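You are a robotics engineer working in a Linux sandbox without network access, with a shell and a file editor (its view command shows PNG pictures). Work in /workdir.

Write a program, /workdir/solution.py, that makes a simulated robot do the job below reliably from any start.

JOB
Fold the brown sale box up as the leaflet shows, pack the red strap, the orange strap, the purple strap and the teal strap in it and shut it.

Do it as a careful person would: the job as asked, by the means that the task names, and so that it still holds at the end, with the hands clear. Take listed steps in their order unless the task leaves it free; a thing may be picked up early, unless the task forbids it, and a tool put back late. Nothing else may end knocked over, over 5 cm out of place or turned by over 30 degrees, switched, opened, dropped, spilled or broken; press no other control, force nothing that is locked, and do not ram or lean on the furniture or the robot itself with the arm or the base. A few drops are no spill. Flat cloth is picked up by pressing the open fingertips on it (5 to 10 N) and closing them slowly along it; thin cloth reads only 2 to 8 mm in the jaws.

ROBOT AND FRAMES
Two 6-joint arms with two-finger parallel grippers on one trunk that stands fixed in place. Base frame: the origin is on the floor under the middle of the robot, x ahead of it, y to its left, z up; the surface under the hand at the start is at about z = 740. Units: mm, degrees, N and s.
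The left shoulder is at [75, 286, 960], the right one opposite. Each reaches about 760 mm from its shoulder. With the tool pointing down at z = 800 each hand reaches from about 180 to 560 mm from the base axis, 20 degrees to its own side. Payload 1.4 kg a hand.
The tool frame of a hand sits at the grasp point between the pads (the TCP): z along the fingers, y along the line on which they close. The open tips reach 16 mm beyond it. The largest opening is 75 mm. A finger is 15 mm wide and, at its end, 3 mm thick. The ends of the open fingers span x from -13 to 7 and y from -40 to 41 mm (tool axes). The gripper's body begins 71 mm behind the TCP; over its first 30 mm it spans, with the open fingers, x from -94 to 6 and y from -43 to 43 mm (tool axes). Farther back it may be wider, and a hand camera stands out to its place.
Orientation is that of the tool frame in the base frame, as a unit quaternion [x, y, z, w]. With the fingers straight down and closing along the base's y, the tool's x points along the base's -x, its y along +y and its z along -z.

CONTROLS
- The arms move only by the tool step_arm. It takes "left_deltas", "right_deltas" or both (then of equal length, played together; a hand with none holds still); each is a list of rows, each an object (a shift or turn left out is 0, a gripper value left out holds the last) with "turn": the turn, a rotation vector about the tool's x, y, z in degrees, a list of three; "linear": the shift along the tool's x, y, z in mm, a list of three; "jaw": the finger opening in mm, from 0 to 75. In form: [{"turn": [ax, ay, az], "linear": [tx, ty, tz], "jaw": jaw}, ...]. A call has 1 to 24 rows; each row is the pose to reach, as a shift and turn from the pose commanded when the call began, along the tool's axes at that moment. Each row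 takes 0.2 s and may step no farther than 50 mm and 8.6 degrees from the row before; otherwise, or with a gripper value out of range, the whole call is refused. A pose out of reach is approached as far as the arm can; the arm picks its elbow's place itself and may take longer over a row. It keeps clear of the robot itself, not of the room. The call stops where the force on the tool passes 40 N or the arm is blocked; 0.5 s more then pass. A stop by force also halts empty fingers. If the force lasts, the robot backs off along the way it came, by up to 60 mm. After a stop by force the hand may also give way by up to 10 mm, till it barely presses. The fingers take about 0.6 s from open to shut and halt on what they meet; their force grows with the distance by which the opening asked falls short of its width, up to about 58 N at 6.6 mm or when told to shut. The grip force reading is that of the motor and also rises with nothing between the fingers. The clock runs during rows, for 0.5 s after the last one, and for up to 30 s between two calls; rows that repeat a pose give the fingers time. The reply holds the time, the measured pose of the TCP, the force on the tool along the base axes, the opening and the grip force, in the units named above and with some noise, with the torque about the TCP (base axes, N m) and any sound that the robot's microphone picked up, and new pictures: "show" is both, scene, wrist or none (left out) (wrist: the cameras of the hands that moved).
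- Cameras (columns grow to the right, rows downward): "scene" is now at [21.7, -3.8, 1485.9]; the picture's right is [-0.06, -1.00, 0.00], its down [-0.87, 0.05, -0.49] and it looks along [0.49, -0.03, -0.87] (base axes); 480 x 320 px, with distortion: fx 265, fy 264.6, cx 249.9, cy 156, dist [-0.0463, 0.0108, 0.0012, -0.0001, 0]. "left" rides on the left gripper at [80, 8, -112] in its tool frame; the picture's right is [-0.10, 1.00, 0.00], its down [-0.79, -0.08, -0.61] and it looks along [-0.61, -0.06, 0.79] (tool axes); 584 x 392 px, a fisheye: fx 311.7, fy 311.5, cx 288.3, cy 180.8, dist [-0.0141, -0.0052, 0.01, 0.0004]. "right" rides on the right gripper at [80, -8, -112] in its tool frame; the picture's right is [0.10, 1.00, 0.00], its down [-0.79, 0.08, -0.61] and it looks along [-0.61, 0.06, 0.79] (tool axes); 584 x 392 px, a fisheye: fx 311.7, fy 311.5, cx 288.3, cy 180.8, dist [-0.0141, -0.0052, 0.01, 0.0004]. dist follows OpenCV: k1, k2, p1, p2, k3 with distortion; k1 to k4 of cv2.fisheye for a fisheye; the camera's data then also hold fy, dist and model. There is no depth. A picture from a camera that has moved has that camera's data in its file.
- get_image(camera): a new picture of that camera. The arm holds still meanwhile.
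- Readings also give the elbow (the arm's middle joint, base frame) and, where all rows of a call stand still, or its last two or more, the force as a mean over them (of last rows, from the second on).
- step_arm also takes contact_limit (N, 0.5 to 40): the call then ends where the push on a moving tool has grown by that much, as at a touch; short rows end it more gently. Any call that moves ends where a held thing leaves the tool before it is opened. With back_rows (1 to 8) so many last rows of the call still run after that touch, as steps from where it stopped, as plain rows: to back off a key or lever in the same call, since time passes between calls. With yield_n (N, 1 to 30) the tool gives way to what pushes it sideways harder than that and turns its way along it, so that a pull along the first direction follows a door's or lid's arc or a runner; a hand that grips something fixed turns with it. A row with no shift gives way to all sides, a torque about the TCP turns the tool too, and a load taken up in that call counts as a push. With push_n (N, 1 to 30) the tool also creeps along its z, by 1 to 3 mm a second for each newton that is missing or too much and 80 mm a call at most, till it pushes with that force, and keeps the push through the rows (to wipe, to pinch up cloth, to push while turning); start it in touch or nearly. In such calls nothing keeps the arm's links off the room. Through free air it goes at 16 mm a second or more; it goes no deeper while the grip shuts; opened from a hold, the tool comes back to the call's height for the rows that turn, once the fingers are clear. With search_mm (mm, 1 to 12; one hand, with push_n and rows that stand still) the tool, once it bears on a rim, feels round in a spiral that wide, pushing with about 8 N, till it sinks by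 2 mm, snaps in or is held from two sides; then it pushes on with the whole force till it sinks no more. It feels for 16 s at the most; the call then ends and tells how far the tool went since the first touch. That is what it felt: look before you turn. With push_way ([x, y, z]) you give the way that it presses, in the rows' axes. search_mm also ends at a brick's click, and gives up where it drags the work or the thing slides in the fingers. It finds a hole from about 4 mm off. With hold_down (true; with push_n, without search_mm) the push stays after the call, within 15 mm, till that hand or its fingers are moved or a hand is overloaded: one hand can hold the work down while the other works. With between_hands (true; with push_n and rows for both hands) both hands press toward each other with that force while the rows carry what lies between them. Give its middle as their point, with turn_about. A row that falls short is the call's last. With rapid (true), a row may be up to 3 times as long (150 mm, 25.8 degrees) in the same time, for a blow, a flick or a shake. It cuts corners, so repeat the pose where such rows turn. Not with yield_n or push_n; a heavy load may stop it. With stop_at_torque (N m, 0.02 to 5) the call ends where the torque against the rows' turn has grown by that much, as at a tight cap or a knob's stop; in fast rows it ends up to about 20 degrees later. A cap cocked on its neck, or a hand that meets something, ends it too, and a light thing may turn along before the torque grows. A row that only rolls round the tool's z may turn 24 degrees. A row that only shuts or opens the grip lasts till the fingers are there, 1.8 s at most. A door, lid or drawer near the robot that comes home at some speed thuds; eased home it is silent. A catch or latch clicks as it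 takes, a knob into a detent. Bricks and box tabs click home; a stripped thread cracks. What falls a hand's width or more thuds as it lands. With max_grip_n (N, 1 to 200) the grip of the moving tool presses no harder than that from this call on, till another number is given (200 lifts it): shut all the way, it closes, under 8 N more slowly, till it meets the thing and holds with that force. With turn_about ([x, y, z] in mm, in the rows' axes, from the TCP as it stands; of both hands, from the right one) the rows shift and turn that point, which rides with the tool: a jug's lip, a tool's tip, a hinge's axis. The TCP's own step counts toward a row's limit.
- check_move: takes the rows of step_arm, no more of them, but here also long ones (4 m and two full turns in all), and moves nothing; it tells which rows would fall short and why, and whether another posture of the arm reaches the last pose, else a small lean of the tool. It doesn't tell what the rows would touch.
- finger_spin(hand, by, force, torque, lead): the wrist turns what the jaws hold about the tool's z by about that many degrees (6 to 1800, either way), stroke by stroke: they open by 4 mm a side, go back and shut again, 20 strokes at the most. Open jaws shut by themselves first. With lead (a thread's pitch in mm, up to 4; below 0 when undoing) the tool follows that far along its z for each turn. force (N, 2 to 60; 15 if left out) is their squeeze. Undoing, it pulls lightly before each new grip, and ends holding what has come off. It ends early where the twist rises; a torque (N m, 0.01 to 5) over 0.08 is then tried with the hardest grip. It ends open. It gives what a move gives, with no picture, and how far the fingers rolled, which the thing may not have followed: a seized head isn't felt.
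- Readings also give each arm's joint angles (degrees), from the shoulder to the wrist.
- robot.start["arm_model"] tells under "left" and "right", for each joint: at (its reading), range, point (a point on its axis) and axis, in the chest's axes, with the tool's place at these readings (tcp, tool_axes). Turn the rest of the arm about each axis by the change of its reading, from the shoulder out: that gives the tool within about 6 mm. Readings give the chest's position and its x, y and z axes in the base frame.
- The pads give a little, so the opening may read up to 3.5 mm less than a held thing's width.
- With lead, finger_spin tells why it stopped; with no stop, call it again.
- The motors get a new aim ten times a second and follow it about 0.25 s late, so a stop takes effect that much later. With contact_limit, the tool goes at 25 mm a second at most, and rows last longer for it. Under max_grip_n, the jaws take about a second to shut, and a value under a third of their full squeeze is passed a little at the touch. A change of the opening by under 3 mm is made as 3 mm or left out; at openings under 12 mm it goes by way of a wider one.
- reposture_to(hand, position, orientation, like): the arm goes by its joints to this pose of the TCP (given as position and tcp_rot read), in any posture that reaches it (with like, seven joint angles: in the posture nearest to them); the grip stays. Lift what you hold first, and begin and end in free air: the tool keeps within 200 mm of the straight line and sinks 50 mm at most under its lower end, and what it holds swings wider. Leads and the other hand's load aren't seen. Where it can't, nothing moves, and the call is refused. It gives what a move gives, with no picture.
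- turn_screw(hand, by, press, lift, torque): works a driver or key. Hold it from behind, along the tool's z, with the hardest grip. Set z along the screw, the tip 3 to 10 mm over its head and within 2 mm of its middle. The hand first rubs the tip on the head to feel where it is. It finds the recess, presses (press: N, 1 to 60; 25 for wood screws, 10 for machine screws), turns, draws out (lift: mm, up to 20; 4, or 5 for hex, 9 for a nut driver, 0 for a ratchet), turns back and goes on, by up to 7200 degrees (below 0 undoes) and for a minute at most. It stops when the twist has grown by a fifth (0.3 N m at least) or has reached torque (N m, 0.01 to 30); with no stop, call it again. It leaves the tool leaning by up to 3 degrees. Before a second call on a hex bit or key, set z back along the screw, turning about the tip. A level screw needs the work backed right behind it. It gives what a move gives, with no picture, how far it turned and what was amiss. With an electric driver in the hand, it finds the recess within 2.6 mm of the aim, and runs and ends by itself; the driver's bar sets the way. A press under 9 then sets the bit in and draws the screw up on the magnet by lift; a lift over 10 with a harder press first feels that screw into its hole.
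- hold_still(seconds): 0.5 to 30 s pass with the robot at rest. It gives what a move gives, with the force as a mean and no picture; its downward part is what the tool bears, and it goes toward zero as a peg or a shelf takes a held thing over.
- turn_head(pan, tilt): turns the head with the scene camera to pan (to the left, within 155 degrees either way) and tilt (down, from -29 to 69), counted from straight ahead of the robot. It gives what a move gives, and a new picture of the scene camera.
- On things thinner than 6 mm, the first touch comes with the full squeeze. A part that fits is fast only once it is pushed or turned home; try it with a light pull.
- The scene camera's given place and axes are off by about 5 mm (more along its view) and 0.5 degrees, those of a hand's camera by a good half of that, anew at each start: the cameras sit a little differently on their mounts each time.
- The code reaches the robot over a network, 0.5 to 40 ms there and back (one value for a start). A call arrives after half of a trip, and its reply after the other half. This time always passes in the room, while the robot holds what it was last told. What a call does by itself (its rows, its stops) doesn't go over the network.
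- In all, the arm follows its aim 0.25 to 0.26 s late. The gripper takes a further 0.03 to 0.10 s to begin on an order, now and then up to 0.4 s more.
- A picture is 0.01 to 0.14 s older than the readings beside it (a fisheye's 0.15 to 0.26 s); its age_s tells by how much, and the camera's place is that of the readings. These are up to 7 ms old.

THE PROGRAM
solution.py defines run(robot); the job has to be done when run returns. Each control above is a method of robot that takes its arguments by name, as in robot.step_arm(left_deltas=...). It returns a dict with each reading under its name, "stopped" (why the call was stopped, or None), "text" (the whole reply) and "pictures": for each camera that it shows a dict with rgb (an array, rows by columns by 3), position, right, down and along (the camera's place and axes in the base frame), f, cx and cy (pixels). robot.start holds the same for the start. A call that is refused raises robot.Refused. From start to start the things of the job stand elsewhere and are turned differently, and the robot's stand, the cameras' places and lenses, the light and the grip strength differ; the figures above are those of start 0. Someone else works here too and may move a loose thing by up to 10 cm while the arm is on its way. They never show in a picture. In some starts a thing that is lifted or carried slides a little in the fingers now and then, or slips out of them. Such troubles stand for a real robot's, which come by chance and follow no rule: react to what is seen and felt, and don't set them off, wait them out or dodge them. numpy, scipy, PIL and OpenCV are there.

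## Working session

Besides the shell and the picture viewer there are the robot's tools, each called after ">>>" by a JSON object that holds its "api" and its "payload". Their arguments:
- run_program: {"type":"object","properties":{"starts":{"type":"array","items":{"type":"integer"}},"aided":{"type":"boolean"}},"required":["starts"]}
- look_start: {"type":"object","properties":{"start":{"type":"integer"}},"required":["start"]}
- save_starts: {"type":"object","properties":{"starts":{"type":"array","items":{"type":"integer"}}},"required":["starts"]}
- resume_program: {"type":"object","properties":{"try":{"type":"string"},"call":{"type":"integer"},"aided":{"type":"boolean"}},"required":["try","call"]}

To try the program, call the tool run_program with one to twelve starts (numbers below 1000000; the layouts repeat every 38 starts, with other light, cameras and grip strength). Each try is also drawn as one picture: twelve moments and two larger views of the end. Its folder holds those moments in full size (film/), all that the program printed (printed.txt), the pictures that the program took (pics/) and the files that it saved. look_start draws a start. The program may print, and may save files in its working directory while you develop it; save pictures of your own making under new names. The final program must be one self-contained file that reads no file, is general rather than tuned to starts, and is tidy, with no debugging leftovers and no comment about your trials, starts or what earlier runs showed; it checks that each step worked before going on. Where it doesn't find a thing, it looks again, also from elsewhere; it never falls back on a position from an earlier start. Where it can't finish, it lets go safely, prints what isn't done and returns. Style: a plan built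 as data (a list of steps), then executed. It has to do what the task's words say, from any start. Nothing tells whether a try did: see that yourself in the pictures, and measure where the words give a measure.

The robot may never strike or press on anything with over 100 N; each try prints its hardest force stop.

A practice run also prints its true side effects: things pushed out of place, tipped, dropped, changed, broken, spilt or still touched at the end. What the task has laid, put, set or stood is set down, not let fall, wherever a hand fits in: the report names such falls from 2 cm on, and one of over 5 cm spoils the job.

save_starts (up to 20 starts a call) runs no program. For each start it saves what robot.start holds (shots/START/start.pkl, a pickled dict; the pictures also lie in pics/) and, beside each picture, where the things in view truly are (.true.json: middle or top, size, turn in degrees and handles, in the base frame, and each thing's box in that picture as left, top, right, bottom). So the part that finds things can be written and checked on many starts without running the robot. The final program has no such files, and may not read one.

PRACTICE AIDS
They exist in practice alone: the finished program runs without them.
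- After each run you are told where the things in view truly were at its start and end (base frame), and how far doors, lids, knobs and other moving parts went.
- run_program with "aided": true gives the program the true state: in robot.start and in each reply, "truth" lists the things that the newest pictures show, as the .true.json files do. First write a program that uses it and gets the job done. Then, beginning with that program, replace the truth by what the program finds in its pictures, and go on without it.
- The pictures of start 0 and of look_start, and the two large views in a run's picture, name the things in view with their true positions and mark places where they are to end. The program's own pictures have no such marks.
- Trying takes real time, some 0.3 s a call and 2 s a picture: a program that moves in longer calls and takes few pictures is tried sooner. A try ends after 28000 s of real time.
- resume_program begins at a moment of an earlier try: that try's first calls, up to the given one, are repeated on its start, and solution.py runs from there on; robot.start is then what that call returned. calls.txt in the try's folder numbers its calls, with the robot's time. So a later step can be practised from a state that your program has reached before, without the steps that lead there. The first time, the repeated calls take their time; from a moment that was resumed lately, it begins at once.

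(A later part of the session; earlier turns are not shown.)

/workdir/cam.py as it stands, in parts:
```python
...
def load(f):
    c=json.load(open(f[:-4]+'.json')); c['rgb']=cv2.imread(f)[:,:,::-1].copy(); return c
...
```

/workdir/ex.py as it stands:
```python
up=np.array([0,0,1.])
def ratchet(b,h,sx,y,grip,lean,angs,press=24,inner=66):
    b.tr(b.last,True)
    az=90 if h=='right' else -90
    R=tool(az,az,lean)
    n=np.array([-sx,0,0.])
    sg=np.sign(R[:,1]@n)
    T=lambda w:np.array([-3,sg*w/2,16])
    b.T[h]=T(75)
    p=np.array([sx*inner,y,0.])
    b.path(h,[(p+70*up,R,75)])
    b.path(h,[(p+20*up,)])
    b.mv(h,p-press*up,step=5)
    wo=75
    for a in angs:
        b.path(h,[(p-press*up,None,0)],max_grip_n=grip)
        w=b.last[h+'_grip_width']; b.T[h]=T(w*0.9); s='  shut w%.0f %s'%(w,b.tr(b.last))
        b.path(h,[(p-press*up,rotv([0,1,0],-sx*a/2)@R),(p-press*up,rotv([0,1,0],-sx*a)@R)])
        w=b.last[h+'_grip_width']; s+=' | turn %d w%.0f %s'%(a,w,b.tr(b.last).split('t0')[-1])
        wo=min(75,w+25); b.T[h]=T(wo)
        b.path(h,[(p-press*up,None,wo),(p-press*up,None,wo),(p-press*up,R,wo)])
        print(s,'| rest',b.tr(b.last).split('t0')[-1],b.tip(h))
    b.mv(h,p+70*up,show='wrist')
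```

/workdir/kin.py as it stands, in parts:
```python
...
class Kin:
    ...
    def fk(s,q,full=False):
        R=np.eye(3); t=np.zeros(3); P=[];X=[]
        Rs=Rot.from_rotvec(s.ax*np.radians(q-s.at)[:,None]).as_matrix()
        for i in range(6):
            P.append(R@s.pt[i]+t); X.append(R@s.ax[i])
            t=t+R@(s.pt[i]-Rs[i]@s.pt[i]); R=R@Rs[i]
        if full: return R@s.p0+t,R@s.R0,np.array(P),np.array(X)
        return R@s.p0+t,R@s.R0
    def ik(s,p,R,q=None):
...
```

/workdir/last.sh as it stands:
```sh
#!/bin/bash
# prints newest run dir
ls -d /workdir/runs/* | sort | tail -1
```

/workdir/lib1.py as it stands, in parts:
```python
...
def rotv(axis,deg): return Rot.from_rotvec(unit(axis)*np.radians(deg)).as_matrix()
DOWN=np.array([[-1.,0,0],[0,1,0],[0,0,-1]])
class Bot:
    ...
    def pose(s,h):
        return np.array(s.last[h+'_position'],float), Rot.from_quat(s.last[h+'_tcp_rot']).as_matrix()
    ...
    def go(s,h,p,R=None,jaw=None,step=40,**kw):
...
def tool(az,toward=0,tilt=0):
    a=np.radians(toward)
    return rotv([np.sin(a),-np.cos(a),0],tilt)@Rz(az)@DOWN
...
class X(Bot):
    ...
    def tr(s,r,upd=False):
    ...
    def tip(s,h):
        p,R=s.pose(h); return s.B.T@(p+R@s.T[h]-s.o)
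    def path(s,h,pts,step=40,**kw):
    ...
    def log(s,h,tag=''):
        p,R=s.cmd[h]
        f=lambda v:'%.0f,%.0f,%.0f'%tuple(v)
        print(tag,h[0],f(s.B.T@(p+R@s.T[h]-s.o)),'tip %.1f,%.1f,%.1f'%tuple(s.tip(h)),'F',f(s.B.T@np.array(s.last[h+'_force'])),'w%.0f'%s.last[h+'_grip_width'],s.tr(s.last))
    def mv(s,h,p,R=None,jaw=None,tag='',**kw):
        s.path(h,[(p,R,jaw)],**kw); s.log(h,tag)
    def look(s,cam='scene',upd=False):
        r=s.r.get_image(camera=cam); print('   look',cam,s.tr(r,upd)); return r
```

```bash
cd /workdir; cat lib1.py ex.py > solution.py; cat >> solution.py <<'E'
def arc(a,r,off=2): 
    a=np.radians(a); return np.array([-81.5-r*np.cos(a)-off*np.sin(a),-45,1.5+r*np.sin(a)-off*np.cos(a)])
def run(robot):
    b=X(robot)
    b.go('left',[300,300,1000])
    ratchet(b,'right',-1,0,10,10,(16,22,30,35),inner=62)
    b.T['right']=np.array([-3,37.5,16])
    Wk=rotv([0,1,0],-25)@tool(90,90,20)
    b.path('right',[([-150,-45,70],Wk,75)])
    b.path('left',[([30,65,120],tool(-90,-90,30),40),([30,65,20],)])
    b.mv('left',[30,65,-22],step=5)
    b.tr(b.last,True)
    b.path('right',[([-150,-45,20],)])
    b.mv('right',[-145,-45,3],step=5)
    b.mv('right',[-120,-45,5],step=4)
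    b.mv('right',[-108,-45,22],step=4)
    W2=tool(90,90,20)
    b.mv('right',arc(70,34),W2,step=4)
    def to(a,t=0):
        b.path('right',[(arc(k,34),) for k in range(70,a+1,10)],step=10)
        s=b.tr(b.last)
        if t: robot.hold_still(seconds=t)
        b.path('right',[(arc(k,34),) for k in range(a,29,-10)],step=10)
        print(a,t,s,'->',b.tr(b.last))
        b.path('right',[(arc(k,34),) for k in range(40,71,10)],step=10)
    to(90); to(90); to(90,10); to(120); to(120,10)
    b.look('right')
    to(150); to(170); to(190); to(190,10)
    b.look('right')
E
```

```text
(no output)
```

>>> {"api": "run_program", "payload": {"starts": [15], "aided": true}}

```text
start 15: the program ran to its end; ended at 134 s after 57 calls; force stops 3, the hardest at 54 N; side effects: sale box is still touched; picture: runs/014_start15/film.png
truly, at the start (base frame, mm): brown sale box middle [439.0, -37.0, 741.0], turned 1.0 degrees; red strap middle [546.0, 335.0, 750.0], turned 125.0 degrees; brown sale box inside top [439.0, -35.0, 743.0], turned 1.0 degrees; orange strap middle [372.0, 367.0, 750.0], turned -130.0 degrees; purple strap middle [358.0, -297.0, 750.0], turned -154.0 degrees; teal strap middle [541.0, -286.0, 750.0], turned 104.0 degrees; brown sale box left front ear middle [334.0, -150.0, 741.0], turned to -0.0 degrees (shut 90.0, open 0.0); brown sale box left back ear middle [332.0, 73.0, 741.0], turned to 0.0 degrees (shut 90.0, open 0.0); brown sale box left lid wing middle [341.0, 183.0, 741.0], turned to 0.0 degrees (shut 90.0, open 0.0); brown sale box left side middle [333.0, -38.0, 741.0], turned to 0.0 degrees (shut 90.0, open 0.0); brown sale box front wall middle [440.0, -148.0, 741.0], turned to -0.0 degrees (shut 90.0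, open 0.0); brown sale box back wall middle [438.0, 74.0, 741.0], turned to -0.0 degrees (shut 90.0, open 0.0); brown sale box wall top middle [440.0, -176.0, 741.0], turned to -0.0 degrees (shut 90.0, open 0.0); brown sale box lid middle [437.0, 180.0, 741.0], turned to 0.0 degrees (shut 90.0, open 0.0); brown sale box inner wall middle [441.0, -204.0, 741.0], turned to 0.0 degrees (shut 90.0, open 0.0); brown sale box lid flap middle [436.0, 282.0, 741.0], turned to 0.0 degrees (shut 90.0, open 0.0)
truly, at the end (base frame, mm): brown sale box middle [497.0, -20.0, 741.0], turned 2.0 degrees; red strap middle [555.0, 344.0, 750.0], turned 130.0 degrees; brown sale box inside top [497.0, -19.0, 743.0], turned 2.0 degrees; orange strap middle [372.0, 367.0, 750.0], turned -130.0 degrees; purple strap middle [358.0, -297.0, 750.0], turned -154.0 degrees; teal strap middle [541.0, -286.0, 750.0], turned 104.0 degrees; brown sale box back wall middle [493.0, 91.0, 741.0], turned to 0.0 degrees (shut 90.0, open 0.0); brown sale box left side middle [390.0, -24.0, 742.0], turned to 0.2 degrees (shut 90.0, open 0.0); brown sale box left front ear middle [394.0, -136.0, 742.0], turned to 0.1 degrees (shut 90.0, open 0.0); brown sale box front wall middle [500.0, -132.0, 742.0], turned to 0.0 degrees (shut 90.0, open 0.0); brown sale box left back ear middle [387.0, 87.0, 742.0], turned to 0.6 degrees (shut 90.0, open 0.0); brown sale box wall top middle [501.0, -160.0, 742.0], turned to -0.0 degrees (shut 90.0, open 0.0); brown sale box right back ear middle [599.0, 93.0, 742.0], turned to 0.3 degrees (shut 90.0, open 0.0); brown sale box right side middle [603.0, -17.0, 742.0], turned to 0.3 degrees (shut 90.0, open 0.0); brown sale box inner wall middle [502.0, -187.0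, 742.0], turned to -0.0 degrees (shut 90.0, open 0.0); brown sale box lid middle [490.0, 197.0, 741.0], turned to -0.0 degrees (shut 90.0, open 0.0)
truly, parts that move: brown sale box left front ear turns from 90 (shut) to 0 (open) degrees: -0 at the start, -0 to 0.1 on the way, 0.1 at the end; brown sale box left back ear turns from 90 (shut) to 0 (open) degrees: 0 at the start, 0 to 0.6 on the way, 0.6 at the end; brown sale box left lid wing turns from 90 (shut) to 0 (open) degrees: 0 at the start, 0 to 0.1 on the way, 0.1 at the end; brown sale box left side turns from 90 (shut) to 0 (open) degrees: 0 at the start, 0 to 0.2 on the way, 0.2 at the end; brown sale box front wall turns from 90 (shut) to 0 (open) degrees: -0 at the start, -0 to -0 on the way, 0 at the end; brown sale box back wall turns from 90 (shut) to 0 (open) degrees: -0 at the start, -0 to 0.2 on the way, 0 at the end; brown sale box wall top turns from 90 (shut) to 0 (open) degrees: -0 at the start, -0 to -0 on the way, -0 at the end; brown sale box lid turns from 90 (shut) to 0 (open) degrees: 0 at the start, -0.2 to 0 on the way, -0 at the end
 r -62,-0,-24 tip -57.7,-0.8,2.8 F -2,-3,14 w75 box 439 -37 742 y1 t0
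  shut w0 box 449 -34 742 y1 t0 | turn 16 w0  | rest  [-87.7  -1.4   1.4]
  shut w0 box 455 -34 742 y2 t0 | turn 22 w0  | rest  [-86.4  -1.7   1.4]
  STOP stopped in row 4 (right hand): the force on the tool passed its limit at 40 N (the readings are from after the stop); the commanded pose is now the measured one
  shut w0 box 456 -34 742 y2 t0 | turn 30 w0  | rest  [-61.8  10.9   2.9]
  STOP stopped in row 6 (right hand): the force on the tool passed its limit at 54 N (the readings are from after the stop); the commanded pose is now the measured one
  shut w0 box 477 -23 742 y2 t0 | turn 35 w0  | rest  [-60.3  14.6   3.1]
 r -62,-0,70 tip -70.8,-2.9,61.0 F -1,1,-2 w25 box 486 -22 742 y1 t0
 l 30,65,-22 tip 34.3,66.3,4.7 F -5,4,15 w40 box 486 -22 741 y1 t0
 r -145,-45,3 tip -154.5,-56.6,7.6 F -7,-3,10 w75 box 486 -22 741 y1 t0
 r -120,-45,5 tip -152.1,-58.0,6.2 F -11,-3,16 w75 box 486 -22 741 y1 t0
 r -108,-45,22 tip -115.0,-47.0,22.0 F -3,-1,2 w75 box 487 -22 741 y1 t0
 r -95,-45,33 tip -98.3,-49.8,31.3 F -7,-2,1 w75 box 487 -23 741 y1 t0
90 0 box 487 -23 741 y1 t0 -> box 487 -23 741 y1 t0
90 0 box 487 -23 741 y1 t0 -> box 487 -23 741 y1 t0
90 10 box 487 -23 741 y1 t0 -> box 487 -24 741 y1 t0
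120 0 box 488 -24 741 y1 t0 -> box 488 -24 741 y1 t0
120 10 box 488 -24 741 y1 t0 -> box 488 -25 741 y1 t0
   look right box 488 -25 741 y1 t0
150 0 box 492 -24 741 y1 t0 -> box 492 -24 741 y1 t0
170 0 box 495 -22 741 y2 t0 -> box 495 -22 741 y2 t0
  STOP stopped in row 13 (right hand): the force on the tool passed its limit at 40 N (the readings are from after the stop); the commanded pose is now the measured one
190 0 box 496 -21 741 y2 t0 -> box 496 -21 741 y2 t0
190 10 box 497 -20 741 y2 t0 -> box 497 -20 741 y2 t0
   look right box 497 -20 741 y2 t0
```

```bash
cd /workdir; tail -5 runs/013_start4/calls.txt; cat lib1.py ex.py > solution.py; cat >> solution.py <<'E'
def arc(a,r,off=2): 
    a=np.radians(a); return np.array([-81.5-r*np.cos(a)-off*np.sin(a),-45,1.5+r*np.sin(a)-off*np.cos(a)])
def run(robot):
    b=X(robot)
    b.T['right']=np.array([-3,37.5,16])
    Wk=rotv([0,1,0],-18)@tool(90,90,15)
    b.path('right',[([-140,-45,70],Wk,75)],max_grip_n=200)
    b.path('left',[([30,70,120],tool(-90,-90,30),40),([30,70,20],)])
    b.mv('left',[30,70,-22],step=5)
    b.tr(b.last,True)
    b.path('right',[([-140,-45,20],)])
    b.mv('right',[-138,-45,5],step=5)
    b.mv('right',[-118,-45,7],step=4)
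    b.mv('right',[-104,-45,24],step=4)
    W2=tool(90,90,15)
    b.mv('right',arc(70,30),step=4)
    b.T['right']=np.array([-3,0,16])
    b.mv('right',arc(70,30),W2,0,step=10)
    def to(a,t=0):
        b.path('right',[(arc(k,32),) for k in range(70,a+1,10)],step=10)
        s=b.tr(b.last); F=b.last['right_force']
        if t: robot.hold_still(seconds=t)
        b.path('right',[(arc(k,32),) for k in range(a,19,-10)],step=10)
        print(a,t,s,F,'->',b.tr(b.last))
        b.path('right',[(arc(k,32),) for k in range(30,71,10)],step=10)
    to(90); to(90); to(90,10); to(120); to(120,10)
    b.look('right')
    to(140); to(160); to(160,10)
    b.look('right')
E
```

```text
34 75.3 s step_arm
35 76.5 s step_arm
36 79.0 s hold_still
37 89.5 s hold_still
38 120.0 s hold_still
```

>>> {"api": "resume_program", "payload": {"try": "013_start4", "call": 35, "aided": true}}

```text
start 4: the program ran to its end; ended at 171 s after 38 calls; force stops 0; side effects: sale box is still touched; sale box left side is still touched; picture: runs/015_start4/film.png
truly, at the start (base frame, mm): brown sale box middle [377.0, -51.0, 741.0], turned -4.0 degrees; red strap middle [252.0, 300.0, 750.0], turned 112.0 degrees; brown sale box inside top [377.0, -49.0, 743.0], turned -4.0 degrees; orange strap middle [444.0, 344.0, 750.0], turned 3.0 degrees; purple strap middle [552.0, -445.0, 750.0], turned -88.0 degrees; teal strap middle [548.0, -303.0, 750.0], turned -80.0 degrees; brown sale box wall top middle [368.0, -190.0, 741.0], turned to -0.0 degrees (shut 90.0, open 0.0); brown sale box inner wall middle [366.0, -217.0, 741.0], turned to 0.0 degrees (shut 90.0, open 0.0); brown sale box front wall middle [370.0, -162.0, 741.0], turned to -0.0 degrees (shut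 90.0, open 0.0); brown sale box left lid wing middle [296.0, 175.0, 741.0], turned to 0.0 degrees (shut 90.0, open 0.0); brown sale box left back ear middle [279.0, 66.0, 741.0], turned to 0.0 degrees (shut 90.0, open 0.0); brown sale box left front ear middle [264.0, -156.0, 741.0], turned to -0.0 degrees (shut 90.0, open 0.0); brown sale box lid middle [391.0, 166.0, 741.0], turned to 0.0 degrees (shut 90.0, open 0.0); brown sale box back wall middle [384.0, 60.0, 741.0], turned to -0.0 degrees (shut 90.0, open 0.0); brown sale box right front ear middle [475.0, -170.0, 741.0], turned to -0.0 degrees (shut 90.0, open 0.0); brown sale box left side middle [271.0, -44.0, 741.0], turned to 0.0 degrees (shut 90.0, open 0.0)
truly, at the end (base frame, mm): brown sale box middle [398.0, -61.0, 741.0], turned -4.0 degrees; red strap middle [252.0, 300.0, 750.0], turned 112.0 degrees; brown sale box inside top [398.0, -59.0, 743.0], turned -4.0 degrees; orange strap middle [444.0, 344.0, 750.0], turned 3.0 degrees; purple strap middle [552.0, -445.0, 750.0], turned -88.0 degrees; teal strap middle [548.0, -303.0, 750.0], turned -80.0 degrees; brown sale box back wall middle [405.0, 50.0, 741.0], turned to 0.0 degrees (shut 90.0, open 0.0); brown sale box left side middle [312.0, -55.0, 766.0], turned to 80.9 degrees (shut 90.0, open 0.0); brown sale box left front ear middle [304.0, -167.0, 766.0], turned to -0.0 degrees (shut 90.0, open 0.0); brown sale box right back ear middle [511.0, 42.0, 742.0], turned to 0.9 degrees (shut 90.0, open 0.0); brown sale box right side middle [503.0, -69.0, 742.0], turned to 0.3 degrees (shut 90.0, open 0.0); brown sale box left back ear middle [321.0, 55.0, 766.0], turned to 1.2 degrees (shut 90.0, open 0.0); brown sale box front wall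 middle [390.0, -172.0, 742.0], turned to 0.4 degrees (shut 90.0, open 0.0); brown sale box lid middle [413.0, 156.0, 741.0], turned to -0.0 degrees (shut 90.0, open 0.0); brown sale box wall top middle [388.0, -200.0, 742.0], turned to 0.0 degrees (shut 90.0, open 0.0); brown sale box right lid wing middle [509.0, 152.0, 742.0], turned to 0.0 degrees (shut 90.0, open 0.0)
truly, parts that move: brown sale box wall top turns from 90 (shut) to 0 (open) degrees: -0 at the start, -0 to 0.1 on the way, 0 at the end; brown sale box inner wall turns from 90 (shut) to 0 (open) degrees: 0 at the start, 0 to 0 on the way, -0 at the end; brown sale box front wall turns from 90 (shut) to 0 (open) degrees: -0 at the start, -0 to 0.5 on the way, 0.4 at the end; brown sale box left lid wing turns from 90 (shut) to 0 (open) degrees: 0 at the start, 0 to 0 on the way, 0 at the end; brown sale box left back ear turns from 90 (shut) to 0 (open) degrees: 0 at the start, 0 to 1.2 on the way, 1.2 at the end; brown sale box left front ear turns from 90 (shut) to 0 (open) degrees: -0 at the start, -0 to -0 on the way, -0 at the end; brown sale box lid turns from 90 (shut) to 0 (open) degrees: 0 at the start, 0 to 0 on the way, -0 at the end; brown sale box back wall turns from 90 (shut) to 0 (open) degrees: -0 at the start, -0 to 2.9 on the way, 0 at the end
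 l 30,70,-22 tip 33.0,65.7,9.3 F -2,2,11 w40 box 383 -51 741 y-5 t0 LS 24
 r -138,-45,5 tip -132.7,-43.1,13.1 F -0,1,2 w75 box 383 -51 741 y-5 t0 LS 24
 r -118,-45,7 tip -121.6,-52.2,10.2 F -4,-2,1 w75 box 386 -53 741 y-4 t0 LS 24
 r -104,-45,24 tip -112.8,-58.4,19.6 F -3,-1,-2 w75 box 391 -56 745 y-2 t2 BW 2 LS 30 RBE 2
 r -94,-45,29 tip -106.0,-62.1,23.6 F -2,-2,-2 w75 box 395 -58 746 y-1 t3 BW 3 LS 33 RBE 3 LBE 1
 r -94,-45,29 tip -75.8,-56.2,40.4 F -2,-5,3 w2 box 398 -61 741 y-3 t0 LS 80 RBE 1 LBE 1
90 0 box 398 -61 741 y-3 t0 LS 82 RBE 1 LBE 1 [-2.8, -3.4, 1.6] -> box 398 -61 741 y-3 t0 LS 78 RBE 1 LBE 1
90 0 box 398 -61 741 y-3 t0 LS 82 RBE 1 LBE 1 [-1.7, -2.9, 1.6] -> box 398 -61 741 y-3 t0 LS 79 RBE 1 LBE 1
90 10 box 398 -61 741 y-3 t0 LS 82 RBE 1 LBE 1 [-4.4, -3.7, 1.6] -> box 398 -61 741 y-4 t0 LS 78 RBE 1 LBE 1
120 0 box 397 -61 741 y-4 t0 LS 86 RBE 1 LBE 1 [-5.1, -2.8, 6.7] -> box 397 -61 741 y-4 t0 LS 78 RBE 1 LBE 1
120 10 box 397 -61 741 y-4 t0 LS 86 RBE 1 LBE 1 [-7.6, -3.6, 6.0] -> box 397 -61 741 y-4 t0 LS 79 RBE 1 LBE 1
   look right box 397 -61 741 y-4 t0 LS 81 RBE 1 LBE 1
140 0 box 397 -61 741 y-4 t0 LS 88 RBE 1 LBE 1 [-7.3, -2.5, 11.5] -> box 397 -61 741 y-4 t0 LS 79 RBE 1 LBE 1
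160 0 box 397 -61 741 y-4 t0 LS 90 RBE 1 LBE 1 [-9.4, -3.7, 19.5] -> box 397 -61 741 y-4 t0 LS 79 RBE 1 LBE 1
160 10 box 397 -61 741 y-4 t0 LS 90 RBE 1 LBE 1 [-9.6, -3.5, 19.4] -> box 398 -61 741 y-4 t0 LS 79 RBE 1 LBE 1
   look right box 398 -61 741 y-4 t0 LS 81 RBE 1 LBE 1
```

```bash
cd /workdir; python3 - <<'E'
s=open('solution.py').read()
s=s.replace("""    b.T['right']=np.array([-3,0,16])
    b.mv('right',arc(70,30),W2,0,step=10)""","""    b.mv('right',arc(70,30),W2,step=10)""")
s=s.replace("[30,70,","[-8,62,").replace("-22],step=5)\n    b.tr","-28],step=5)\n    b.tr")
s=s.replace("to(140); to(160); to(160,10)","to(140); to(160); to(180); to(200); to(200,10)")
s=s.replace("        b.path('right',[(arc(k,32),) for k in range(70,a+1,10)],step=10)","        b.tr(b.last,True); b.path('right',[(arc(k,32),) for k in range(70,a+1,10)],step=10)")
open('solution.py','w').write(s)
E
```

```text
(no output)
```

>>> {"api": "resume_program", "payload": {"try": "013_start4", "call": 35, "aided": true}}

```text
start 4: the program ran to its end; ended at 191 s after 44 calls; force stops 0; side effects: sale box is still touched; picture: runs/016_start4/film.png
truly, at the start (base frame, mm): brown sale box middle [377.0, -51.0, 741.0], turned -4.0 degrees; red strap middle [252.0, 300.0, 750.0], turned 112.0 degrees; brown sale box inside top [377.0, -49.0, 743.0], turned -4.0 degrees; orange strap middle [444.0, 344.0, 750.0], turned 3.0 degrees; purple strap middle [552.0, -445.0, 750.0], turned -88.0 degrees; teal strap middle [548.0, -303.0, 750.0], turned -80.0 degrees; brown sale box wall top middle [368.0, -190.0, 741.0], turned to -0.0 degrees (shut 90.0, open 0.0); brown sale box inner wall middle [366.0, -217.0, 741.0], turned to 0.0 degrees (shut 90.0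, open 0.0); brown sale box front wall middle [370.0, -162.0, 741.0], turned to -0.0 degrees (shut 90.0, open 0.0); brown sale box left lid wing middle [296.0, 175.0, 741.0], turned to 0.0 degrees (shut 90.0, open 0.0); brown sale box left back ear middle [279.0, 66.0, 741.0], turned to 0.0 degrees (shut 90.0, open 0.0); brown sale box left front ear middle [264.0, -156.0, 741.0], turned to -0.0 degrees (shut 90.0, open 0.0); brown sale box lid middle [391.0, 166.0, 741.0], turned to 0.0 degrees (shut 90.0, open 0.0); brown sale box back wall middle [384.0, 60.0, 741.0], turned to -0.0 degrees (shut 90.0, open 0.0); brown sale box right front ear middle [475.0, -170.0, 741.0], turned to -0.0 degrees (shut 90.0, open 0.0); brown sale box left side middle [271.0, -44.0, 741.0], turned to 0.0 degrees (shut 90.0, open 0.0)
truly, at the end (base frame, mm): brown sale box middle [406.0, -65.0, 741.0], turned 2.0 degrees; red strap middle [252.0, 300.0, 750.0], turned 112.0 degrees; brown sale box inside top [406.0, -63.0, 743.0], turned 2.0 degrees; orange strap middle [444.0, 344.0, 750.0], turned 3.0 degrees; purple strap middle [552.0, -445.0, 750.0], turned -88.0 degrees; teal strap middle [548.0, -303.0, 750.0], turned -80.0 degrees; brown sale box back wall middle [401.0, 46.0, 742.0], turned to 0.0 degrees (shut 90.0, open 0.0); brown sale box left side middle [301.0, -69.0, 750.0], turned to 21.1 degrees (shut 90.0, open 0.0); brown sale box left front ear middle [306.0, -181.0, 750.0], turned to -0.0 degrees (shut 90.0, open 0.0); brown sale box front wall middle [410.0, -176.0, 742.0], turned to 0.0 degrees (shut 90.0, open 0.0); brown sale box left back ear middle [297.0, 42.0, 750.0], turned to 0.0 degrees (shut 90.0, open 0.0); brown sale box wall top middle [411.0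, -204.0, 742.0], turned to -0.0 degrees (shut 90.0, open 0.0); brown sale box right back ear middle [507.0, 50.0, 742.0], turned to 1.2 degrees (shut 90.0, open 0.0); brown sale box inner wall middle [412.0, -232.0, 742.0], turned to -0.0 degrees (shut 90.0, open 0.0); brown sale box right side middle [512.0, -61.0, 742.0], turned to 0.0 degrees (shut 90.0, open 0.0); brown sale box lid middle [397.0, 152.0, 742.0], turned to -0.0 degrees (shut 90.0, open 0.0)
truly, parts that move: brown sale box wall top turns from 90 (shut) to 0 (open) degrees: -0 at the start, -0 to -0 on the way, -0 at the end; brown sale box inner wall turns from 90 (shut) to 0 (open) degrees: 0 at the start, 0 to 0 on the way, -0 at the end; brown sale box front wall turns from 90 (shut) to 0 (open) degrees: -0 at the start, -0 to -0 on the way, 0 at the end; brown sale box left lid wing turns from 90 (shut) to 0 (open) degrees: 0 at the start, 0 to 0 on the way, 0 at the end; brown sale box left back ear turns from 90 (shut) to 0 (open) degrees: 0 at the start, 0 to 0 on the way, 0 at the end; brown sale box left front ear turns from 90 (shut) to 0 (open) degrees: -0 at the start, -0 to -0 on the way, -0 at the end; brown sale box lid turns from 90 (shut) to 0 (open) degrees: 0 at the start, 0 to 0 on the way, -0 at the end; brown sale box back wall turns from 90 (shut) to 0 (open) degrees: -0 at the start, -0 to 1.2 on the way, 0 at the end
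 l -8,62,-28 tip -4.5,56.2,9.2 F -3,3,14 w40 box 383 -51 741 y-5 t0 LS 24
 r -138,-45,5 tip -132.6,-42.9,13.2 F 0,-0,2 w75 box 384 -53 741 y-5 t0 LS 24
 r -118,-45,7 tip -123.0,-51.6,9.5 F -3,-2,0 w75 box 386 -54 741 y-5 t0 LS 24
 r -104,-45,24 tip -113.4,-56.0,19.0 F -2,0,-4 w75 box 389 -57 742 y-4 t0 LS 36
 r -94,-45,29 tip -106.4,-60.4,23.3 F -2,-1,-3 w75 box 393 -59 743 y-2 t1 BW 1 LS 38 RBE 1
 r -94,-45,29 tip -107.2,-58.3,31.6 F -4,-3,-2 w75 box 393 -59 743 y-2 t1 BW 1 LS 42 RBE 1
90 0 box 405 -62 741 y2 t0 LS 25 RBE 1 [-4.9, -2.1, 0.8] -> box 405 -62 741 y2 t0 LS 21 RBE 1
90 0 box 405 -62 741 y2 t0 LS 21 RBE 1 [-3.9, -1.7, -0.1] -> box 405 -62 741 y2 t0 LS 21 RBE 1
90 10 box 405 -62 741 y2 t0 LS 21 RBE 1 [-2.1, 0.0, 0.6] -> box 405 -63 741 y2 t0 LS 21 RBE 1
120 0 box 405 -63 741 y2 t0 LS 21 RBE 1 [-3.7, -0.9, 1.5] -> box 405 -63 741 y2 t0 LS 21 RBE 1
120 10 box 405 -63 741 y2 t0 LS 21 RBE 1 [-4.0, -1.7, -0.1] -> box 405 -63 741 y2 t0 LS 21 RBE 1
   look right box 405 -64 741 y2 t0 LS 21 RBE 1
140 0 box 405 -64 741 y2 t0 LS 21 RBE 1 [-3.7, -0.6, 0.0] -> box 405 -64 741 y2 t0 LS 21 RBE 1
160 0 box 405 -64 741 y2 t0 LS 21 RBE 1 [-2.6, -2.3, 0.7] -> box 405 -64 741 y2 t0 LS 21 RBE 1
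180 0 box 405 -64 741 y2 t0 LS 21 RBE 1 [-2.4, -0.2, 1.1] -> box 405 -64 741 y2 t0 LS 21 RBE 1
200 0 box 405 -64 741 y2 t0 LS 21 RBE 1 [-3.6, -1.4, 3.5] -> box 406 -65 741 y2 t0 LS 21 RBE 1
200 10 box 406 -65 741 y2 t0 LS 21 RBE 1 [-1.9, 0.4, 3.3] -> box 406 -65 741 y2 t0 LS 21 RBE 1
   look right box 406 -65 741 y2 t0 LS 21 RBE 1
```

```bash
cd /workdir; cat > ex.py <<'E'
up=np.array([0,0,1.])
def A(b): return b.tr(b.last).split('t0')[-1]
def stroke(b,h,sx,y,d,angs,grip=10,lean=10,press=26,th0=0,hold=0):
    b.tr(b.last,True)
    az=90 if h=='right' else -90
    R=tool(az,az,lean); Rt=lambda a:rotv([0,1,0],-sx*a)@R
    n=np.array([-sx,0,0.]); sg=np.sign(R[:,1]@n)
    T=lambda w:np.array([-3,sg*w/2,16])
    b.T[h]=T(75)
    p=np.array([sx*(81.5-d),y,0.])
    b.path(h,[(p+65*up,Rt(th0),75),(p+20*up,)])
    b.path(h,[(p-press*up,)],step=5)
    s='d%d tip %s'%(d,b.tip(h))
    for a in angs:
        if isinstance(a,tuple):
            b.T[h]=T(a[1]); b.path(h,[(p-press*up,Rt(a[0]),a[1])]*2,step=8,max_grip_n=grip)
        else:
            b.T[h]=T(b.last[h+'_grip_width']*0.9); b.path(h,[(p-press*up,Rt(a),0)],max_grip_n=grip)
        s+=' | %s w%.0f F%.0f%s'%(a,b.last[h+'_grip_width'],b.last[h+'_force'][2],A(b))
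    if hold: b.r.hold_still(seconds=hold)
    b.look(h)
    b.T[h]=T(75)
    b.path(h,[(p-press*up,None,75)]*4)
    b.path(h,[(p+10*up,Rt(th0)),(p+65*up,)])
    print(s,'| rest',b.tr(b.last))
E
cat lib1.py ex.py > solution.py; cat >> solution.py <<'E'
def run(robot):
    b=X(robot)
    stroke(b,'right',-1,0,22,(0,20,42))
    stroke(b,'right',-1,0,28,(0,15,30,45))
    stroke(b,'right',-1,0,40,((25,60),(30,45),(30,30)),th0=10,grip=20)
    stroke(b,'right',-1,0,56,((32,65),(32,45),(32,30),(25,20),(10,20)),th0=22,grip=20)
    stroke(b,'right',-1,0,56,((32,65),(32,45),(32,30),(25,20),(10,20)),th0=22,grip=20,hold=15)
    for t in (2,10,30):
        print(b.tr(robot.hold_still(seconds=t)))
E
```

```text
(no output)
```

>>> {"api": "resume_program", "payload": {"try": "013_start4", "call": 35, "aided": true}}

```text
start 4: the program ran to its end; ended at 193 s after 49 calls; force stops 1, the hardest at 40 N; side effects: none; picture: runs/017_start4/film.png
truly, at the start (base frame, mm): brown sale box middle [377.0, -51.0, 741.0], turned -4.0 degrees; red strap middle [252.0, 300.0, 750.0], turned 112.0 degrees; brown sale box inside top [377.0, -49.0, 743.0], turned -4.0 degrees; orange strap middle [444.0, 344.0, 750.0], turned 3.0 degrees; purple strap middle [552.0, -445.0, 750.0], turned -88.0 degrees; teal strap middle [548.0, -303.0, 750.0], turned -80.0 degrees; brown sale box wall top middle [368.0, -190.0, 741.0], turned to -0.0 degrees (shut 90.0, open 0.0); brown sale box inner wall middle [366.0, -217.0, 741.0], turned to 0.0 degrees (shut 90.0, open 0.0); brown sale box front wall middle [370.0, -162.0, 741.0], turned to -0.0 degrees (shut 90.0, open 0.0); brown sale box left lid wing middle [296.0, 175.0, 741.0], turned to 0.0 degrees (shut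 90.0, open 0.0); brown sale box left back ear middle [279.0, 66.0, 741.0], turned to 0.0 degrees (shut 90.0, open 0.0); brown sale box left front ear middle [264.0, -156.0, 741.0], turned to -0.0 degrees (shut 90.0, open 0.0); brown sale box lid middle [391.0, 166.0, 741.0], turned to 0.0 degrees (shut 90.0, open 0.0); brown sale box back wall middle [384.0, 60.0, 741.0], turned to -0.0 degrees (shut 90.0, open 0.0); brown sale box right front ear middle [475.0, -170.0, 741.0], turned to -0.0 degrees (shut 90.0, open 0.0); brown sale box left side middle [271.0, -44.0, 741.0], turned to 0.0 degrees (shut 90.0, open 0.0)
truly, at the end (base frame, mm): brown sale box middle [433.0, -39.0, 742.0], turned -3.0 degrees; red strap middle [252.0, 300.0, 750.0], turned 112.0 degrees; brown sale box inside top [433.0, -37.0, 743.0], turned -3.0 degrees; orange strap middle [444.0, 344.0, 750.0], turned 3.0 degrees; purple strap middle [552.0, -445.0, 750.0], turned -88.0 degrees; teal strap middle [548.0, -303.0, 750.0], turned -80.0 degrees; brown sale box left side middle [328.0, -33.0, 747.0], turned to 13.4 degrees (shut 90.0, open 0.0); brown sale box left front ear middle [322.0, -145.0, 747.0], turned to 0.1 degrees (shut 90.0, open 0.0); brown sale box front wall middle [427.0, -150.0, 742.0], turned to 0.3 degrees (shut 90.0, open 0.0); brown sale box left back ear middle [335.0, 78.0, 747.0], turned to 0.1 degrees (shut 90.0, open 0.0); brown sale box back wall middle [440.0, 72.0, 742.0], turned to 0.0 degrees (shut 90.0, open 0.0); brown sale box wall top middle [425.0, -178.0, 742.0], turned to -0.0 degrees (shut 90.0, open 0.0); brown sale box inner wall middle [424.0, -205.0, 742.0], turned to -0.0 degrees (shut 90.0, open 0.0); brown sale box right side middle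 [539.0, -45.0, 742.0], turned to 0.1 degrees (shut 90.0, open 0.0); brown sale box right front ear middle [533.0, -158.0, 742.0], turned to 0.1 degrees (shut 90.0, open 0.0); brown sale box right back ear middle [546.0, 65.0, 742.0], turned to 0.1 degrees (shut 90.0, open 0.0)
truly, parts that move: brown sale box wall top turns from 90 (shut) to 0 (open) degrees: -0 at the start, -0 to -0 on the way, -0 at the end; brown sale box inner wall turns from 90 (shut) to 0 (open) degrees: 0 at the start, 0 to 0 on the way, -0 at the end; brown sale box front wall turns from 90 (shut) to 0 (open) degrees: -0 at the start, -0 to 0.8 on the way, 0.3 at the end; brown sale box left lid wing turns from 90 (shut) to 0 (open) degrees: 0 at the start, 0 to 1 on the way, 1 at the end; brown sale box left back ear turns from 90 (shut) to 0 (open) degrees: 0 at the start, 0 to 0.1 on the way, 0.1 at the end; brown sale box left front ear turns from 90 (shut) to 0 (open) degrees: -0 at the start, -0 to 0.1 on the way, 0.1 at the end; brown sale box lid turns from 90 (shut) to 0 (open) degrees: 0 at the start, 0 to 0 on the way, 0 at the end; brown sale box back wall turns from 90 (shut) to 0 (open) degrees: -0 at the start, -0 to 1.9 on the way, 0 at the end
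   look right box 397 -49 741 y-4 t0 LS 59
d22 tip [-55.4   2.8   3.8] | 0 w68 F17 LS 24 | 20 w57 F10 LS 53 | 42 w43 F9 LS 59 | rest box 400 -50 742 y-3 t0 LS 29
  !! ['right hand out of reach, approached as far as the arm can: row 2 (row 2: joint 4 at its end (1 is at the shoulder); short by 2.0 mm and 4.0 degrees)']
  STOP None
   look right box 416 -49 741 y-3 t0 LS 11
  STOP stopped in row 8 (right hand): the force on the tool passed its limit at 40 N (the readings are from after the stop); the commanded pose is now the measured one
d28 tip [-48.7   0.9   6. ] | 0 w36 F21box 408 -48 743 y-3 t1 LS 1 FW 1 LW 1 | 15 w4 F11 LS 10 | 30 w0 F8 LS 10 | 45 w0 F9 LS 11 | rest box 439 -43 741 y-2 t0 LS 11 LW 1
   look right box 434 -43 741 y-3 t0 LS 13
d40 tip [-36.4   1.3   2.4] | (25, 60) w60 F10 LS 13 | (30, 45) w46 F10 LS 13 | (30, 30) w32 F10 LS 13 | rest box 434 -43 742 y-3 t0 LS 13
  !! ['right hand out of reach, approached as far as the arm can: row 1 (row 1: joint 4 at its end (1 is at the shoulder); short by 5.0 mm and 0.0 degrees)']
  STOP None
   look right box 429 -42 741 y-3 t0 LS 13
d56 tip [-20.4   1.8   4.7] | (32, 65) w64 F10 LS 13 | (32, 45) w45 F9 LS 13 | (32, 30) w32 F8 LS 13 | (25, 20) w21 F21 LS 13 | (10, 20) w21 F25 LS 13 | rest box 430 -42 742 y-3 t0 LS 13
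   look right box 433 -39 741 y-3 t0 LS 13
d56 tip [-22.1  -0.8   3.3] | (32, 65) w64 F20 LS 13 | (32, 45) w44 F19 LS 13 | (32, 30) w29 F21 LS 13 | (25, 20) w22 F21 LS 13 | (10, 20) w22 F24 LS 13 | rest box 433 -39 742 y-3 t0 LS 13
box 433 -39 742 y-3 t0 LS 13
box 433 -39 742 y-3 t0 LS 13
box 433 -39 742 y-3 t0 LS 13
```

```bash
cd /workdir; cat lib1.py > solution.py; cat >> solution.py <<'E'
LOG=[]
def rec(b,h,tag):
    r=b.last; LOG.append(dict(h=h,tag=tag,cmd=b.cmd[h],pose=b.pose(h),q=r[h+'_joint angles'],F=r[h+'_force'],M=r[h+'_torque']))
def run(robot):
    b=X(robot); rng=np.random.default_rng(0)
    b.go('left',[300,300,1000])
    for h,sg in (('right',1),('left',-1)):
        for (x,y,az,tw,t) in ((-40,-40,70,90,10),(40,-20,0,0,20),(0,30,40,120,25)):
            R=tool(sg*az,sg*tw,t); p=np.array([x,sg*y,0.])
            b.path(h,[(p+[0,0,80],R,0)]); rec(b,h,'free')
            for k in range(5):
                b.path(h,[(p+[0,0,60]+rng.uniform(-25,25,3),rotv(rng.normal(size=3),5)@R)],step=10); rec(b,h,'free')
            b.path(h,[(p+[0,0,20],R)]); rec(b,h,'free')
            b.path(h,[(p+[0,0,-10],R)],step=5); rec(b,h,'press')
            for k in range(5):
                b.path(h,[(p+[0,0,-20]+rng.uniform(-6,6,3),rotv(rng.normal(size=3),3)@R)],step=5); rec(b,h,'press')
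            b.path(h,[(p+[0,0,80],R)]); rec(b,h,'free')
        b.go(h,[300,-sg*300,1000],DOWN)
    r=robot.step_arm(left_deltas=[{'linear':[0,0,5]}]*3); print(r['text'][-700:])
    pickle.dump(LOG,open('log.pkl','wb'))
E
```

```text
(no output)
```

>>> {"api": "run_program", "payload": {"starts": [4]}}

```text
start 4: the program crashed; ended at 2 s after 1 calls; force stops 0; side effects: none; picture: runs/018_start4/film.png
truly, at the start (base frame, mm): brown sale box middle [377.0, -51.0, 741.0], turned -4.0 degrees; red strap middle [252.0, 300.0, 750.0], turned 112.0 degrees; brown sale box inside top [377.0, -49.0, 743.0], turned -4.0 degrees; orange strap middle [444.0, 344.0, 750.0], turned 3.0 degrees; purple strap middle [552.0, -445.0, 750.0], turned -88.0 degrees; teal strap middle [548.0, -303.0, 750.0], turned -80.0 degrees; brown sale box wall top middle [368.0, -190.0, 741.0], turned to -0.0 degrees (shut 90.0, open 0.0); brown sale box inner wall middle [366.0, -217.0, 741.0], turned to 0.0 degrees (shut 90.0, open 0.0); brown sale box front wall middle [370.0, -162.0, 741.0], turned to -0.0 degrees (shut 90.0, open 0.0); brown sale box left lid wing middle [296.0, 175.0, 741.0], turned to 0.0 degrees (shut 90.0, open 0.0); brown sale box left back ear middle [279.0, 66.0, 741.0], turned to 0.0 degrees (shut 90.0, open 0.0); brown sale box left front ear middle [264.0, -156.0, 741.0], turned to -0.0 degrees (shut 90.0, open 0.0); brown sale box lid middle [391.0, 166.0, 741.0], turned to 0.0 degrees (shut 90.0, open 0.0); brown sale box back wall middle [384.0, 60.0, 741.0], turned to -0.0 degrees (shut 90.0, open 0.0); brown sale box right front ear middle [475.0, -170.0, 741.0], turned to -0.0 degrees (shut 90.0, open 0.0); brown sale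 box left side middle [271.0, -44.0, 741.0], turned to 0.0 degrees (shut 90.0, open 0.0)
truly, at the end (base frame, mm): brown sale box middle [377.0, -51.0, 741.0], turned -4.0 degrees; red strap middle [252.0, 300.0, 750.0], turned 112.0 degrees; brown sale box inside top [377.0, -49.0, 743.0], turned -4.0 degrees; orange strap middle [444.0, 344.0, 750.0], turned 3.0 degrees; purple strap middle [552.0, -445.0, 750.0], turned -88.0 degrees; teal strap middle [548.0, -303.0, 750.0], turned -80.0 degrees; brown sale box wall top middle [368.0, -190.0, 741.0], turned to -0.0 degrees (shut 90.0, open 0.0); brown sale box inner wall middle [366.0, -217.0, 741.0], turned to 0.0 degrees (shut 90.0, open 0.0); brown sale box front wall middle [370.0, -162.0, 741.0], turned to -0.0 degrees (shut 90.0, open 0.0); brown sale box left front ear middle [264.0, -156.0, 741.0], turned to -0.0 degrees (shut 90.0, open 0.0); brown sale box right front ear middle [475.0, -170.0, 741.0], turned to -0.0 degrees (shut 90.0, open 0.0); brown sale box left side middle [271.0, -44.0, 741.0], turned to 0.0 degrees (shut 90.0, open 0.0); brown sale box lid flap middle [398.0, 267.0, 741.0], turned to 0.0 degrees (shut 90.0, open 0.0); brown sale box left lid wing middle [296.0, 175.0, 741.0], turned to 0.0 degrees (shut 90.0, open 0.0); brown sale box right side middle [483.0, -58.0, 741.0], turned to 0.0 degrees (shut 90.0, open 0.0); brown sale box lid middle [391.0, 166.0, 741.0], turned to 0.0 degrees (shut 90.0, open 0.0)
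truly, parts that move: brown sale box wall top turns from 90 (shut) to 0 (open) degrees: -0 at the start, -0 to -0 on the way, -0 at the end; brown sale box inner wall turns from 90 (shut) to 0 (open) degrees: 0 at the start, 0 to 0 on the way, 0 at the end; brown sale box front wall turns from 90 (shut) to 0 (open) degrees: -0 at the start, -0 to -0 on the way, -0 at the end; brown sale box left lid wing turns from 90 (shut) to 0 (open) degrees: 0 at the start, 0 to 0 on the way, 0 at the end; brown sale box left back ear turns from 90 (shut) to 0 (open) degrees: 0 at the start, 0 to 0 on the way, 0 at the end; brown sale box left front ear turns from 90 (shut) to 0 (open) degrees: -0 at the start, -0 to -0 on the way, -0 at the end; brown sale box lid turns from 90 (shut) to 0 (open) degrees: 0 at the start, 0 to 0 on the way, 0 at the end; brown sale box back wall turns from 90 (shut) to 0 (open) degrees: -0 at the start, -0 to -0 on the way, -0 at the end
Traceback (most recent call last):
  File "solution.py", line 119, in run
    b.path(h,[(p+[0,0,80],R,0)]); rec(b,h,'free')
    ~~~~~~^^^^^^^^^^^^^^^^^^^^^^
  File "solution.py", line 86, in path
    t=s.W(pt[0]); R=R0 if len(pt)<2 or pt[1] is None else s.B@pt[1]; j=pt[2] if len(pt)>2 else None
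  File "solution.py", line 80, in W
    def W(s,p): return s.o+s.B@np.array(p,float)
                       ^^^
AttributeError: 'X' object has no attribute 'o'. Did you mean: 'go'?
```

```bash
cd /workdir; ls $(./last.sh); cat > stiff.py <<'E'
import pickle,glob,sys,numpy as np
from kin import *
np.set_printoptions(precision=2,suppress=True,linewidth=150)
st=pickle.load(open('shots/4/start.pkl','rb'))
L=pickle.load(open(sys.argv[1]+'/log.pkl','rb'))
for h in ('right','left'):
    K=Kin(st,h); D=[];T=[];tags=[];fe=[]
    for e in L:
        if e['h']!=h: continue
        q=np.array(e['q'])[[0,1,3,4,5,6]]
        qm,_,_=K.ik(*e['pose'],q); qc,_,_=K.ik(*e['cmd'],q)
        p,R,P,X=K.fk(qm,True); fe.append(K.fk(q)[0]-e['pose'][0])
        tau=np.cross(X,(p-P)/1000)@np.array(e['F'])+X@np.array(e['M'])
        D.append(np.radians(qc-qm)); T.append(-tau); tags.append(e['tag'])
    D=np.array(D);T=np.array(T);f=np.array(tags)=='free'
    print(h,'fk err',np.abs(fe).max(0))
    for j in range(6):
        k,c=np.polyfit(D[:,j],T[:,j],1); print(j,'kp %.1f c %.2f res %.2f | free dq mean %.2f sd %.2f max %.2f deg tau sd %.2f'%(k,c,np.std(T[:,j]-k*D[:,j]-c),np.degrees(D[f,j].mean()),np.degrees(D[f,j].std()),np.degrees(np.abs(D[f,j]).max()),T[f,j].std()))
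E
python3 stiff.py $(./last.sh)
```

```text
calls.txt
film
film.png
pics
printed.txt
solution.pyTraceback (most recent call last):
  File "/workdir/stiff.py", line 5, in <module>
    L=pickle.load(open(sys.argv[1]+'/log.pkl','rb'))
                  ~~~~^^^^^^^^^^^^^^^^^^^^^^^^^^^^^
FileNotFoundError: [Errno 2] No such file or directory: '/workdir/runs/018_start4/log.pkl'
```

>>> {"api": "run_program", "payload": {"starts": [4], "aided": true}}

```text
start 4: the program ran to its end; ended at 113 s after 88 calls; force stops 0; side effects: none; picture: runs/019_start4/film.png
truly, at the start (base frame, mm): brown sale box middle [377.0, -51.0, 741.0], turned -4.0 degrees; red strap middle [252.0, 300.0, 750.0], turned 112.0 degrees; brown sale box inside top [377.0, -49.0, 743.0], turned -4.0 degrees; orange strap middle [444.0, 344.0, 750.0], turned 3.0 degrees; purple strap middle [552.0, -445.0, 750.0], turned -88.0 degrees; teal strap middle [548.0, -303.0, 750.0], turned -80.0 degrees; brown sale box wall top middle [368.0, -190.0, 741.0], turned to -0.0 degrees (shut 90.0, open 0.0); brown sale box inner wall middle [366.0, -217.0, 741.0], turned to 0.0 degrees (shut 90.0, open 0.0); brown sale box front wall middle [370.0, -162.0, 741.0], turned to -0.0 degrees (shut 90.0, open 0.0); brown sale box left lid wing middle [296.0, 175.0, 741.0], turned to 0.0 degrees (shut 90.0, open 0.0); brown sale box left back ear middle [279.0, 66.0, 741.0], turned to 0.0 degrees (shut 90.0, open 0.0); brown sale box left front ear middle [264.0, -156.0, 741.0], turned to -0.0 degrees (shut 90.0, open 0.0); brown sale box lid middle [391.0, 166.0, 741.0], turned to 0.0 degrees (shut 90.0, open 0.0); brown sale box back wall middle [384.0, 60.0, 741.0], turned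 to -0.0 degrees (shut 90.0, open 0.0); brown sale box right front ear middle [475.0, -170.0, 741.0], turned to -0.0 degrees (shut 90.0, open 0.0); brown sale box left side middle [271.0, -44.0, 741.0], turned to 0.0 degrees (shut 90.0, open 0.0)
truly, at the end (base frame, mm): brown sale box middle [377.0, -50.0, 742.0], turned -4.0 degrees; red strap middle [252.0, 300.0, 750.0], turned 112.0 degrees; brown sale box inside top [377.0, -48.0, 743.0], turned -4.0 degrees; orange strap middle [444.0, 344.0, 750.0], turned 3.0 degrees; purple strap middle [552.0, -445.0, 750.0], turned -88.0 degrees; teal strap middle [548.0, -303.0, 750.0], turned -80.0 degrees; brown sale box lid flap middle [398.0, 268.0, 741.0], turned to 0.0 degrees (shut 90.0, open 0.0); brown sale box inner wall middle [366.0, -216.0, 742.0], turned to -0.0 degrees (shut 90.0, open 0.0); brown sale box left lid wing middle [296.0, 176.0, 742.0], turned to 0.0 degrees (shut 90.0, open 0.0); brown sale box wall top middle [368.0, -189.0, 742.0], turned to -0.0 degrees (shut 90.0, open 0.0); brown sale box left front ear middle [264.0, -155.0, 742.0], turned to 0.0 degrees (shut 90.0, open 0.0); brown sale box front wall middle [370.0, -161.0, 742.0], turned to 0.0 degrees (shut 90.0, open 0.0); brown sale box lid middle [392.0, 167.0, 742.0], turned to -0.0 degrees (shut 90.0, open 0.0); brown sale box right front ear middle [475.0, -170.0, 742.0], turned to 0.0 degrees (shut 90.0, open 0.0); brown sale box right lid wing middle [488.0, 163.0, 742.0], turned to 0.0 degrees (shut 90.0, open 0.0); brown sale box left back ear middle [279.0, 67.0, 742.0], turned to 0.0 degrees (shut 90.0, open 0.0)
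truly, parts that move: brown sale box wall top turns from 90 (shut) to 0 (open) degrees: -0 at the start, -0 to -0 on the way, -0 at the end; brown sale box inner wall turns from 90 (shut) to 0 (open) degrees: 0 at the start, 0 to 0 on the way, -0 at the end; brown sale box front wall turns from 90 (shut) to 0 (open) degrees: -0 at the start, -0 to -0 on the way, 0 at the end; brown sale box left lid wing turns from 90 (shut) to 0 (open) degrees: 0 at the start, 0 to 0 on the way, 0 at the end; brown sale box left back ear turns from 90 (shut) to 0 (open) degrees: 0 at the start, 0 to 0 on the way, 0 at the end; brown sale box left front ear turns from 90 (shut) to 0 (open) degrees: -0 at the start, -0 to -0 on the way, 0 at the end; brown sale box lid turns from 90 (shut) to 0 (open) degrees: 0 at the start, 0 to 0 on the way, -0 at the end; brown sale box back wall turns from 90 (shut) to 0 (open) degrees: -0 at the start, -0 to -0 on the way, 0 at the end
  !! ['left hand out of reach, approached as far as the arm can: row 4 (row 4: joint 4 at its end (1 is at the shoulder); short by 6.0 mm and 1.0 degrees)']
  STOP None
.13, -0.38, 2.17]
left_torque: [-0.04, 0.03, 0.02]
left_grip_width: 0.0
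left_grasp_force: 41.6
left_joint angles: [0.7, 4.5, 0.0, 96.7, 79.7, 90.3, 0.1]
left_elbow: [101.1, 298.8, 1223.1]
right_position: [301.0, -298.6, 996.5]
right_tcp_rot: [0.003, 1.0, 0.002, 0.0]
right_force: [0.6, 0.5, -0.2]
right_mean force: [0.36, 0.22, -0.7]
right_torque: [0.0, -0.02, -0.02]
right_grip_width: 0.0
right_grasp_force: 42.1
right_joint angles: [0.1, 2.9, 0.0, 97.9, 79.2, 89.8, 0.4]
right_elbow: [93.0, -299.9, 1223.9]
left joints allow a turn about the tool's z of: [120.0, -120.0]
chest position: [-0.0, 0.0, 960.1]
chest axes: [[1.0, 0.0, 0.0], [0.0, 1.0, 0.0], [0.0, 0.0, 1.0]]
head pan, tilt: [-5.5, 63.6]
```

```bash
cd /workdir; ls $(./last.sh); python3 stiff.py $(./last.sh)
```

```text
calls.txt
film
film.png
log.pkl
pics
printed.txt
solution.py
right fk err [0.61 0.59 0.62]
0 kp 62.9 c 0.00 res 0.42 | free dq mean -0.00 sd 0.21 max 0.33 deg tau sd 0.38
1 kp 65.3 c -0.15 res 1.26 | free dq mean 0.17 sd 0.81 max 1.49 deg tau sd 0.60
2 kp 94.4 c -0.19 res 0.83 | free dq mean -0.23 sd 0.59 max 1.13 deg tau sd 1.46
3 kp 2.3 c -0.44 res 0.89 | free dq mean 0.09 sd 0.64 max 1.13 deg tau sd 1.03
4 kp 5.6 c 0.03 res 0.14 | free dq mean -0.01 sd 0.52 max 0.80 deg tau sd 0.12
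5 kp 7.9 c 0.01 res 0.07 | free dq mean -0.04 sd 0.46 max 0.65 deg tau sd 0.10
left fk err [0.74 0.74 0.7 ]
0 kp 75.1 c 0.12 res 0.50 | free dq mean 0.00 sd 0.25 max 0.49 deg tau sd 0.48
1 kp 53.8 c 0.54 res 1.68 | free dq mean -0.19 sd 1.05 max 2.07 deg tau sd 0.84
2 kp 89.8 c -0.47 res 1.05 | free dq mean 0.11 sd 0.72 max 1.71 deg tau sd 1.50
3 kp -0.4 c -0.42 res 1.16 | free dq mean -0.14 sd 0.79 max 1.84 deg tau sd 1.19
4 kp 3.2 c 0.04 res 0.14 | free dq mean -0.00 sd 0.52 max 0.74 deg tau sd 0.13
5 kp 5.1 c -0.01 res 0.12 | free dq mean 0.11 sd 0.51 max 1.25 deg tau sd 0.12
```

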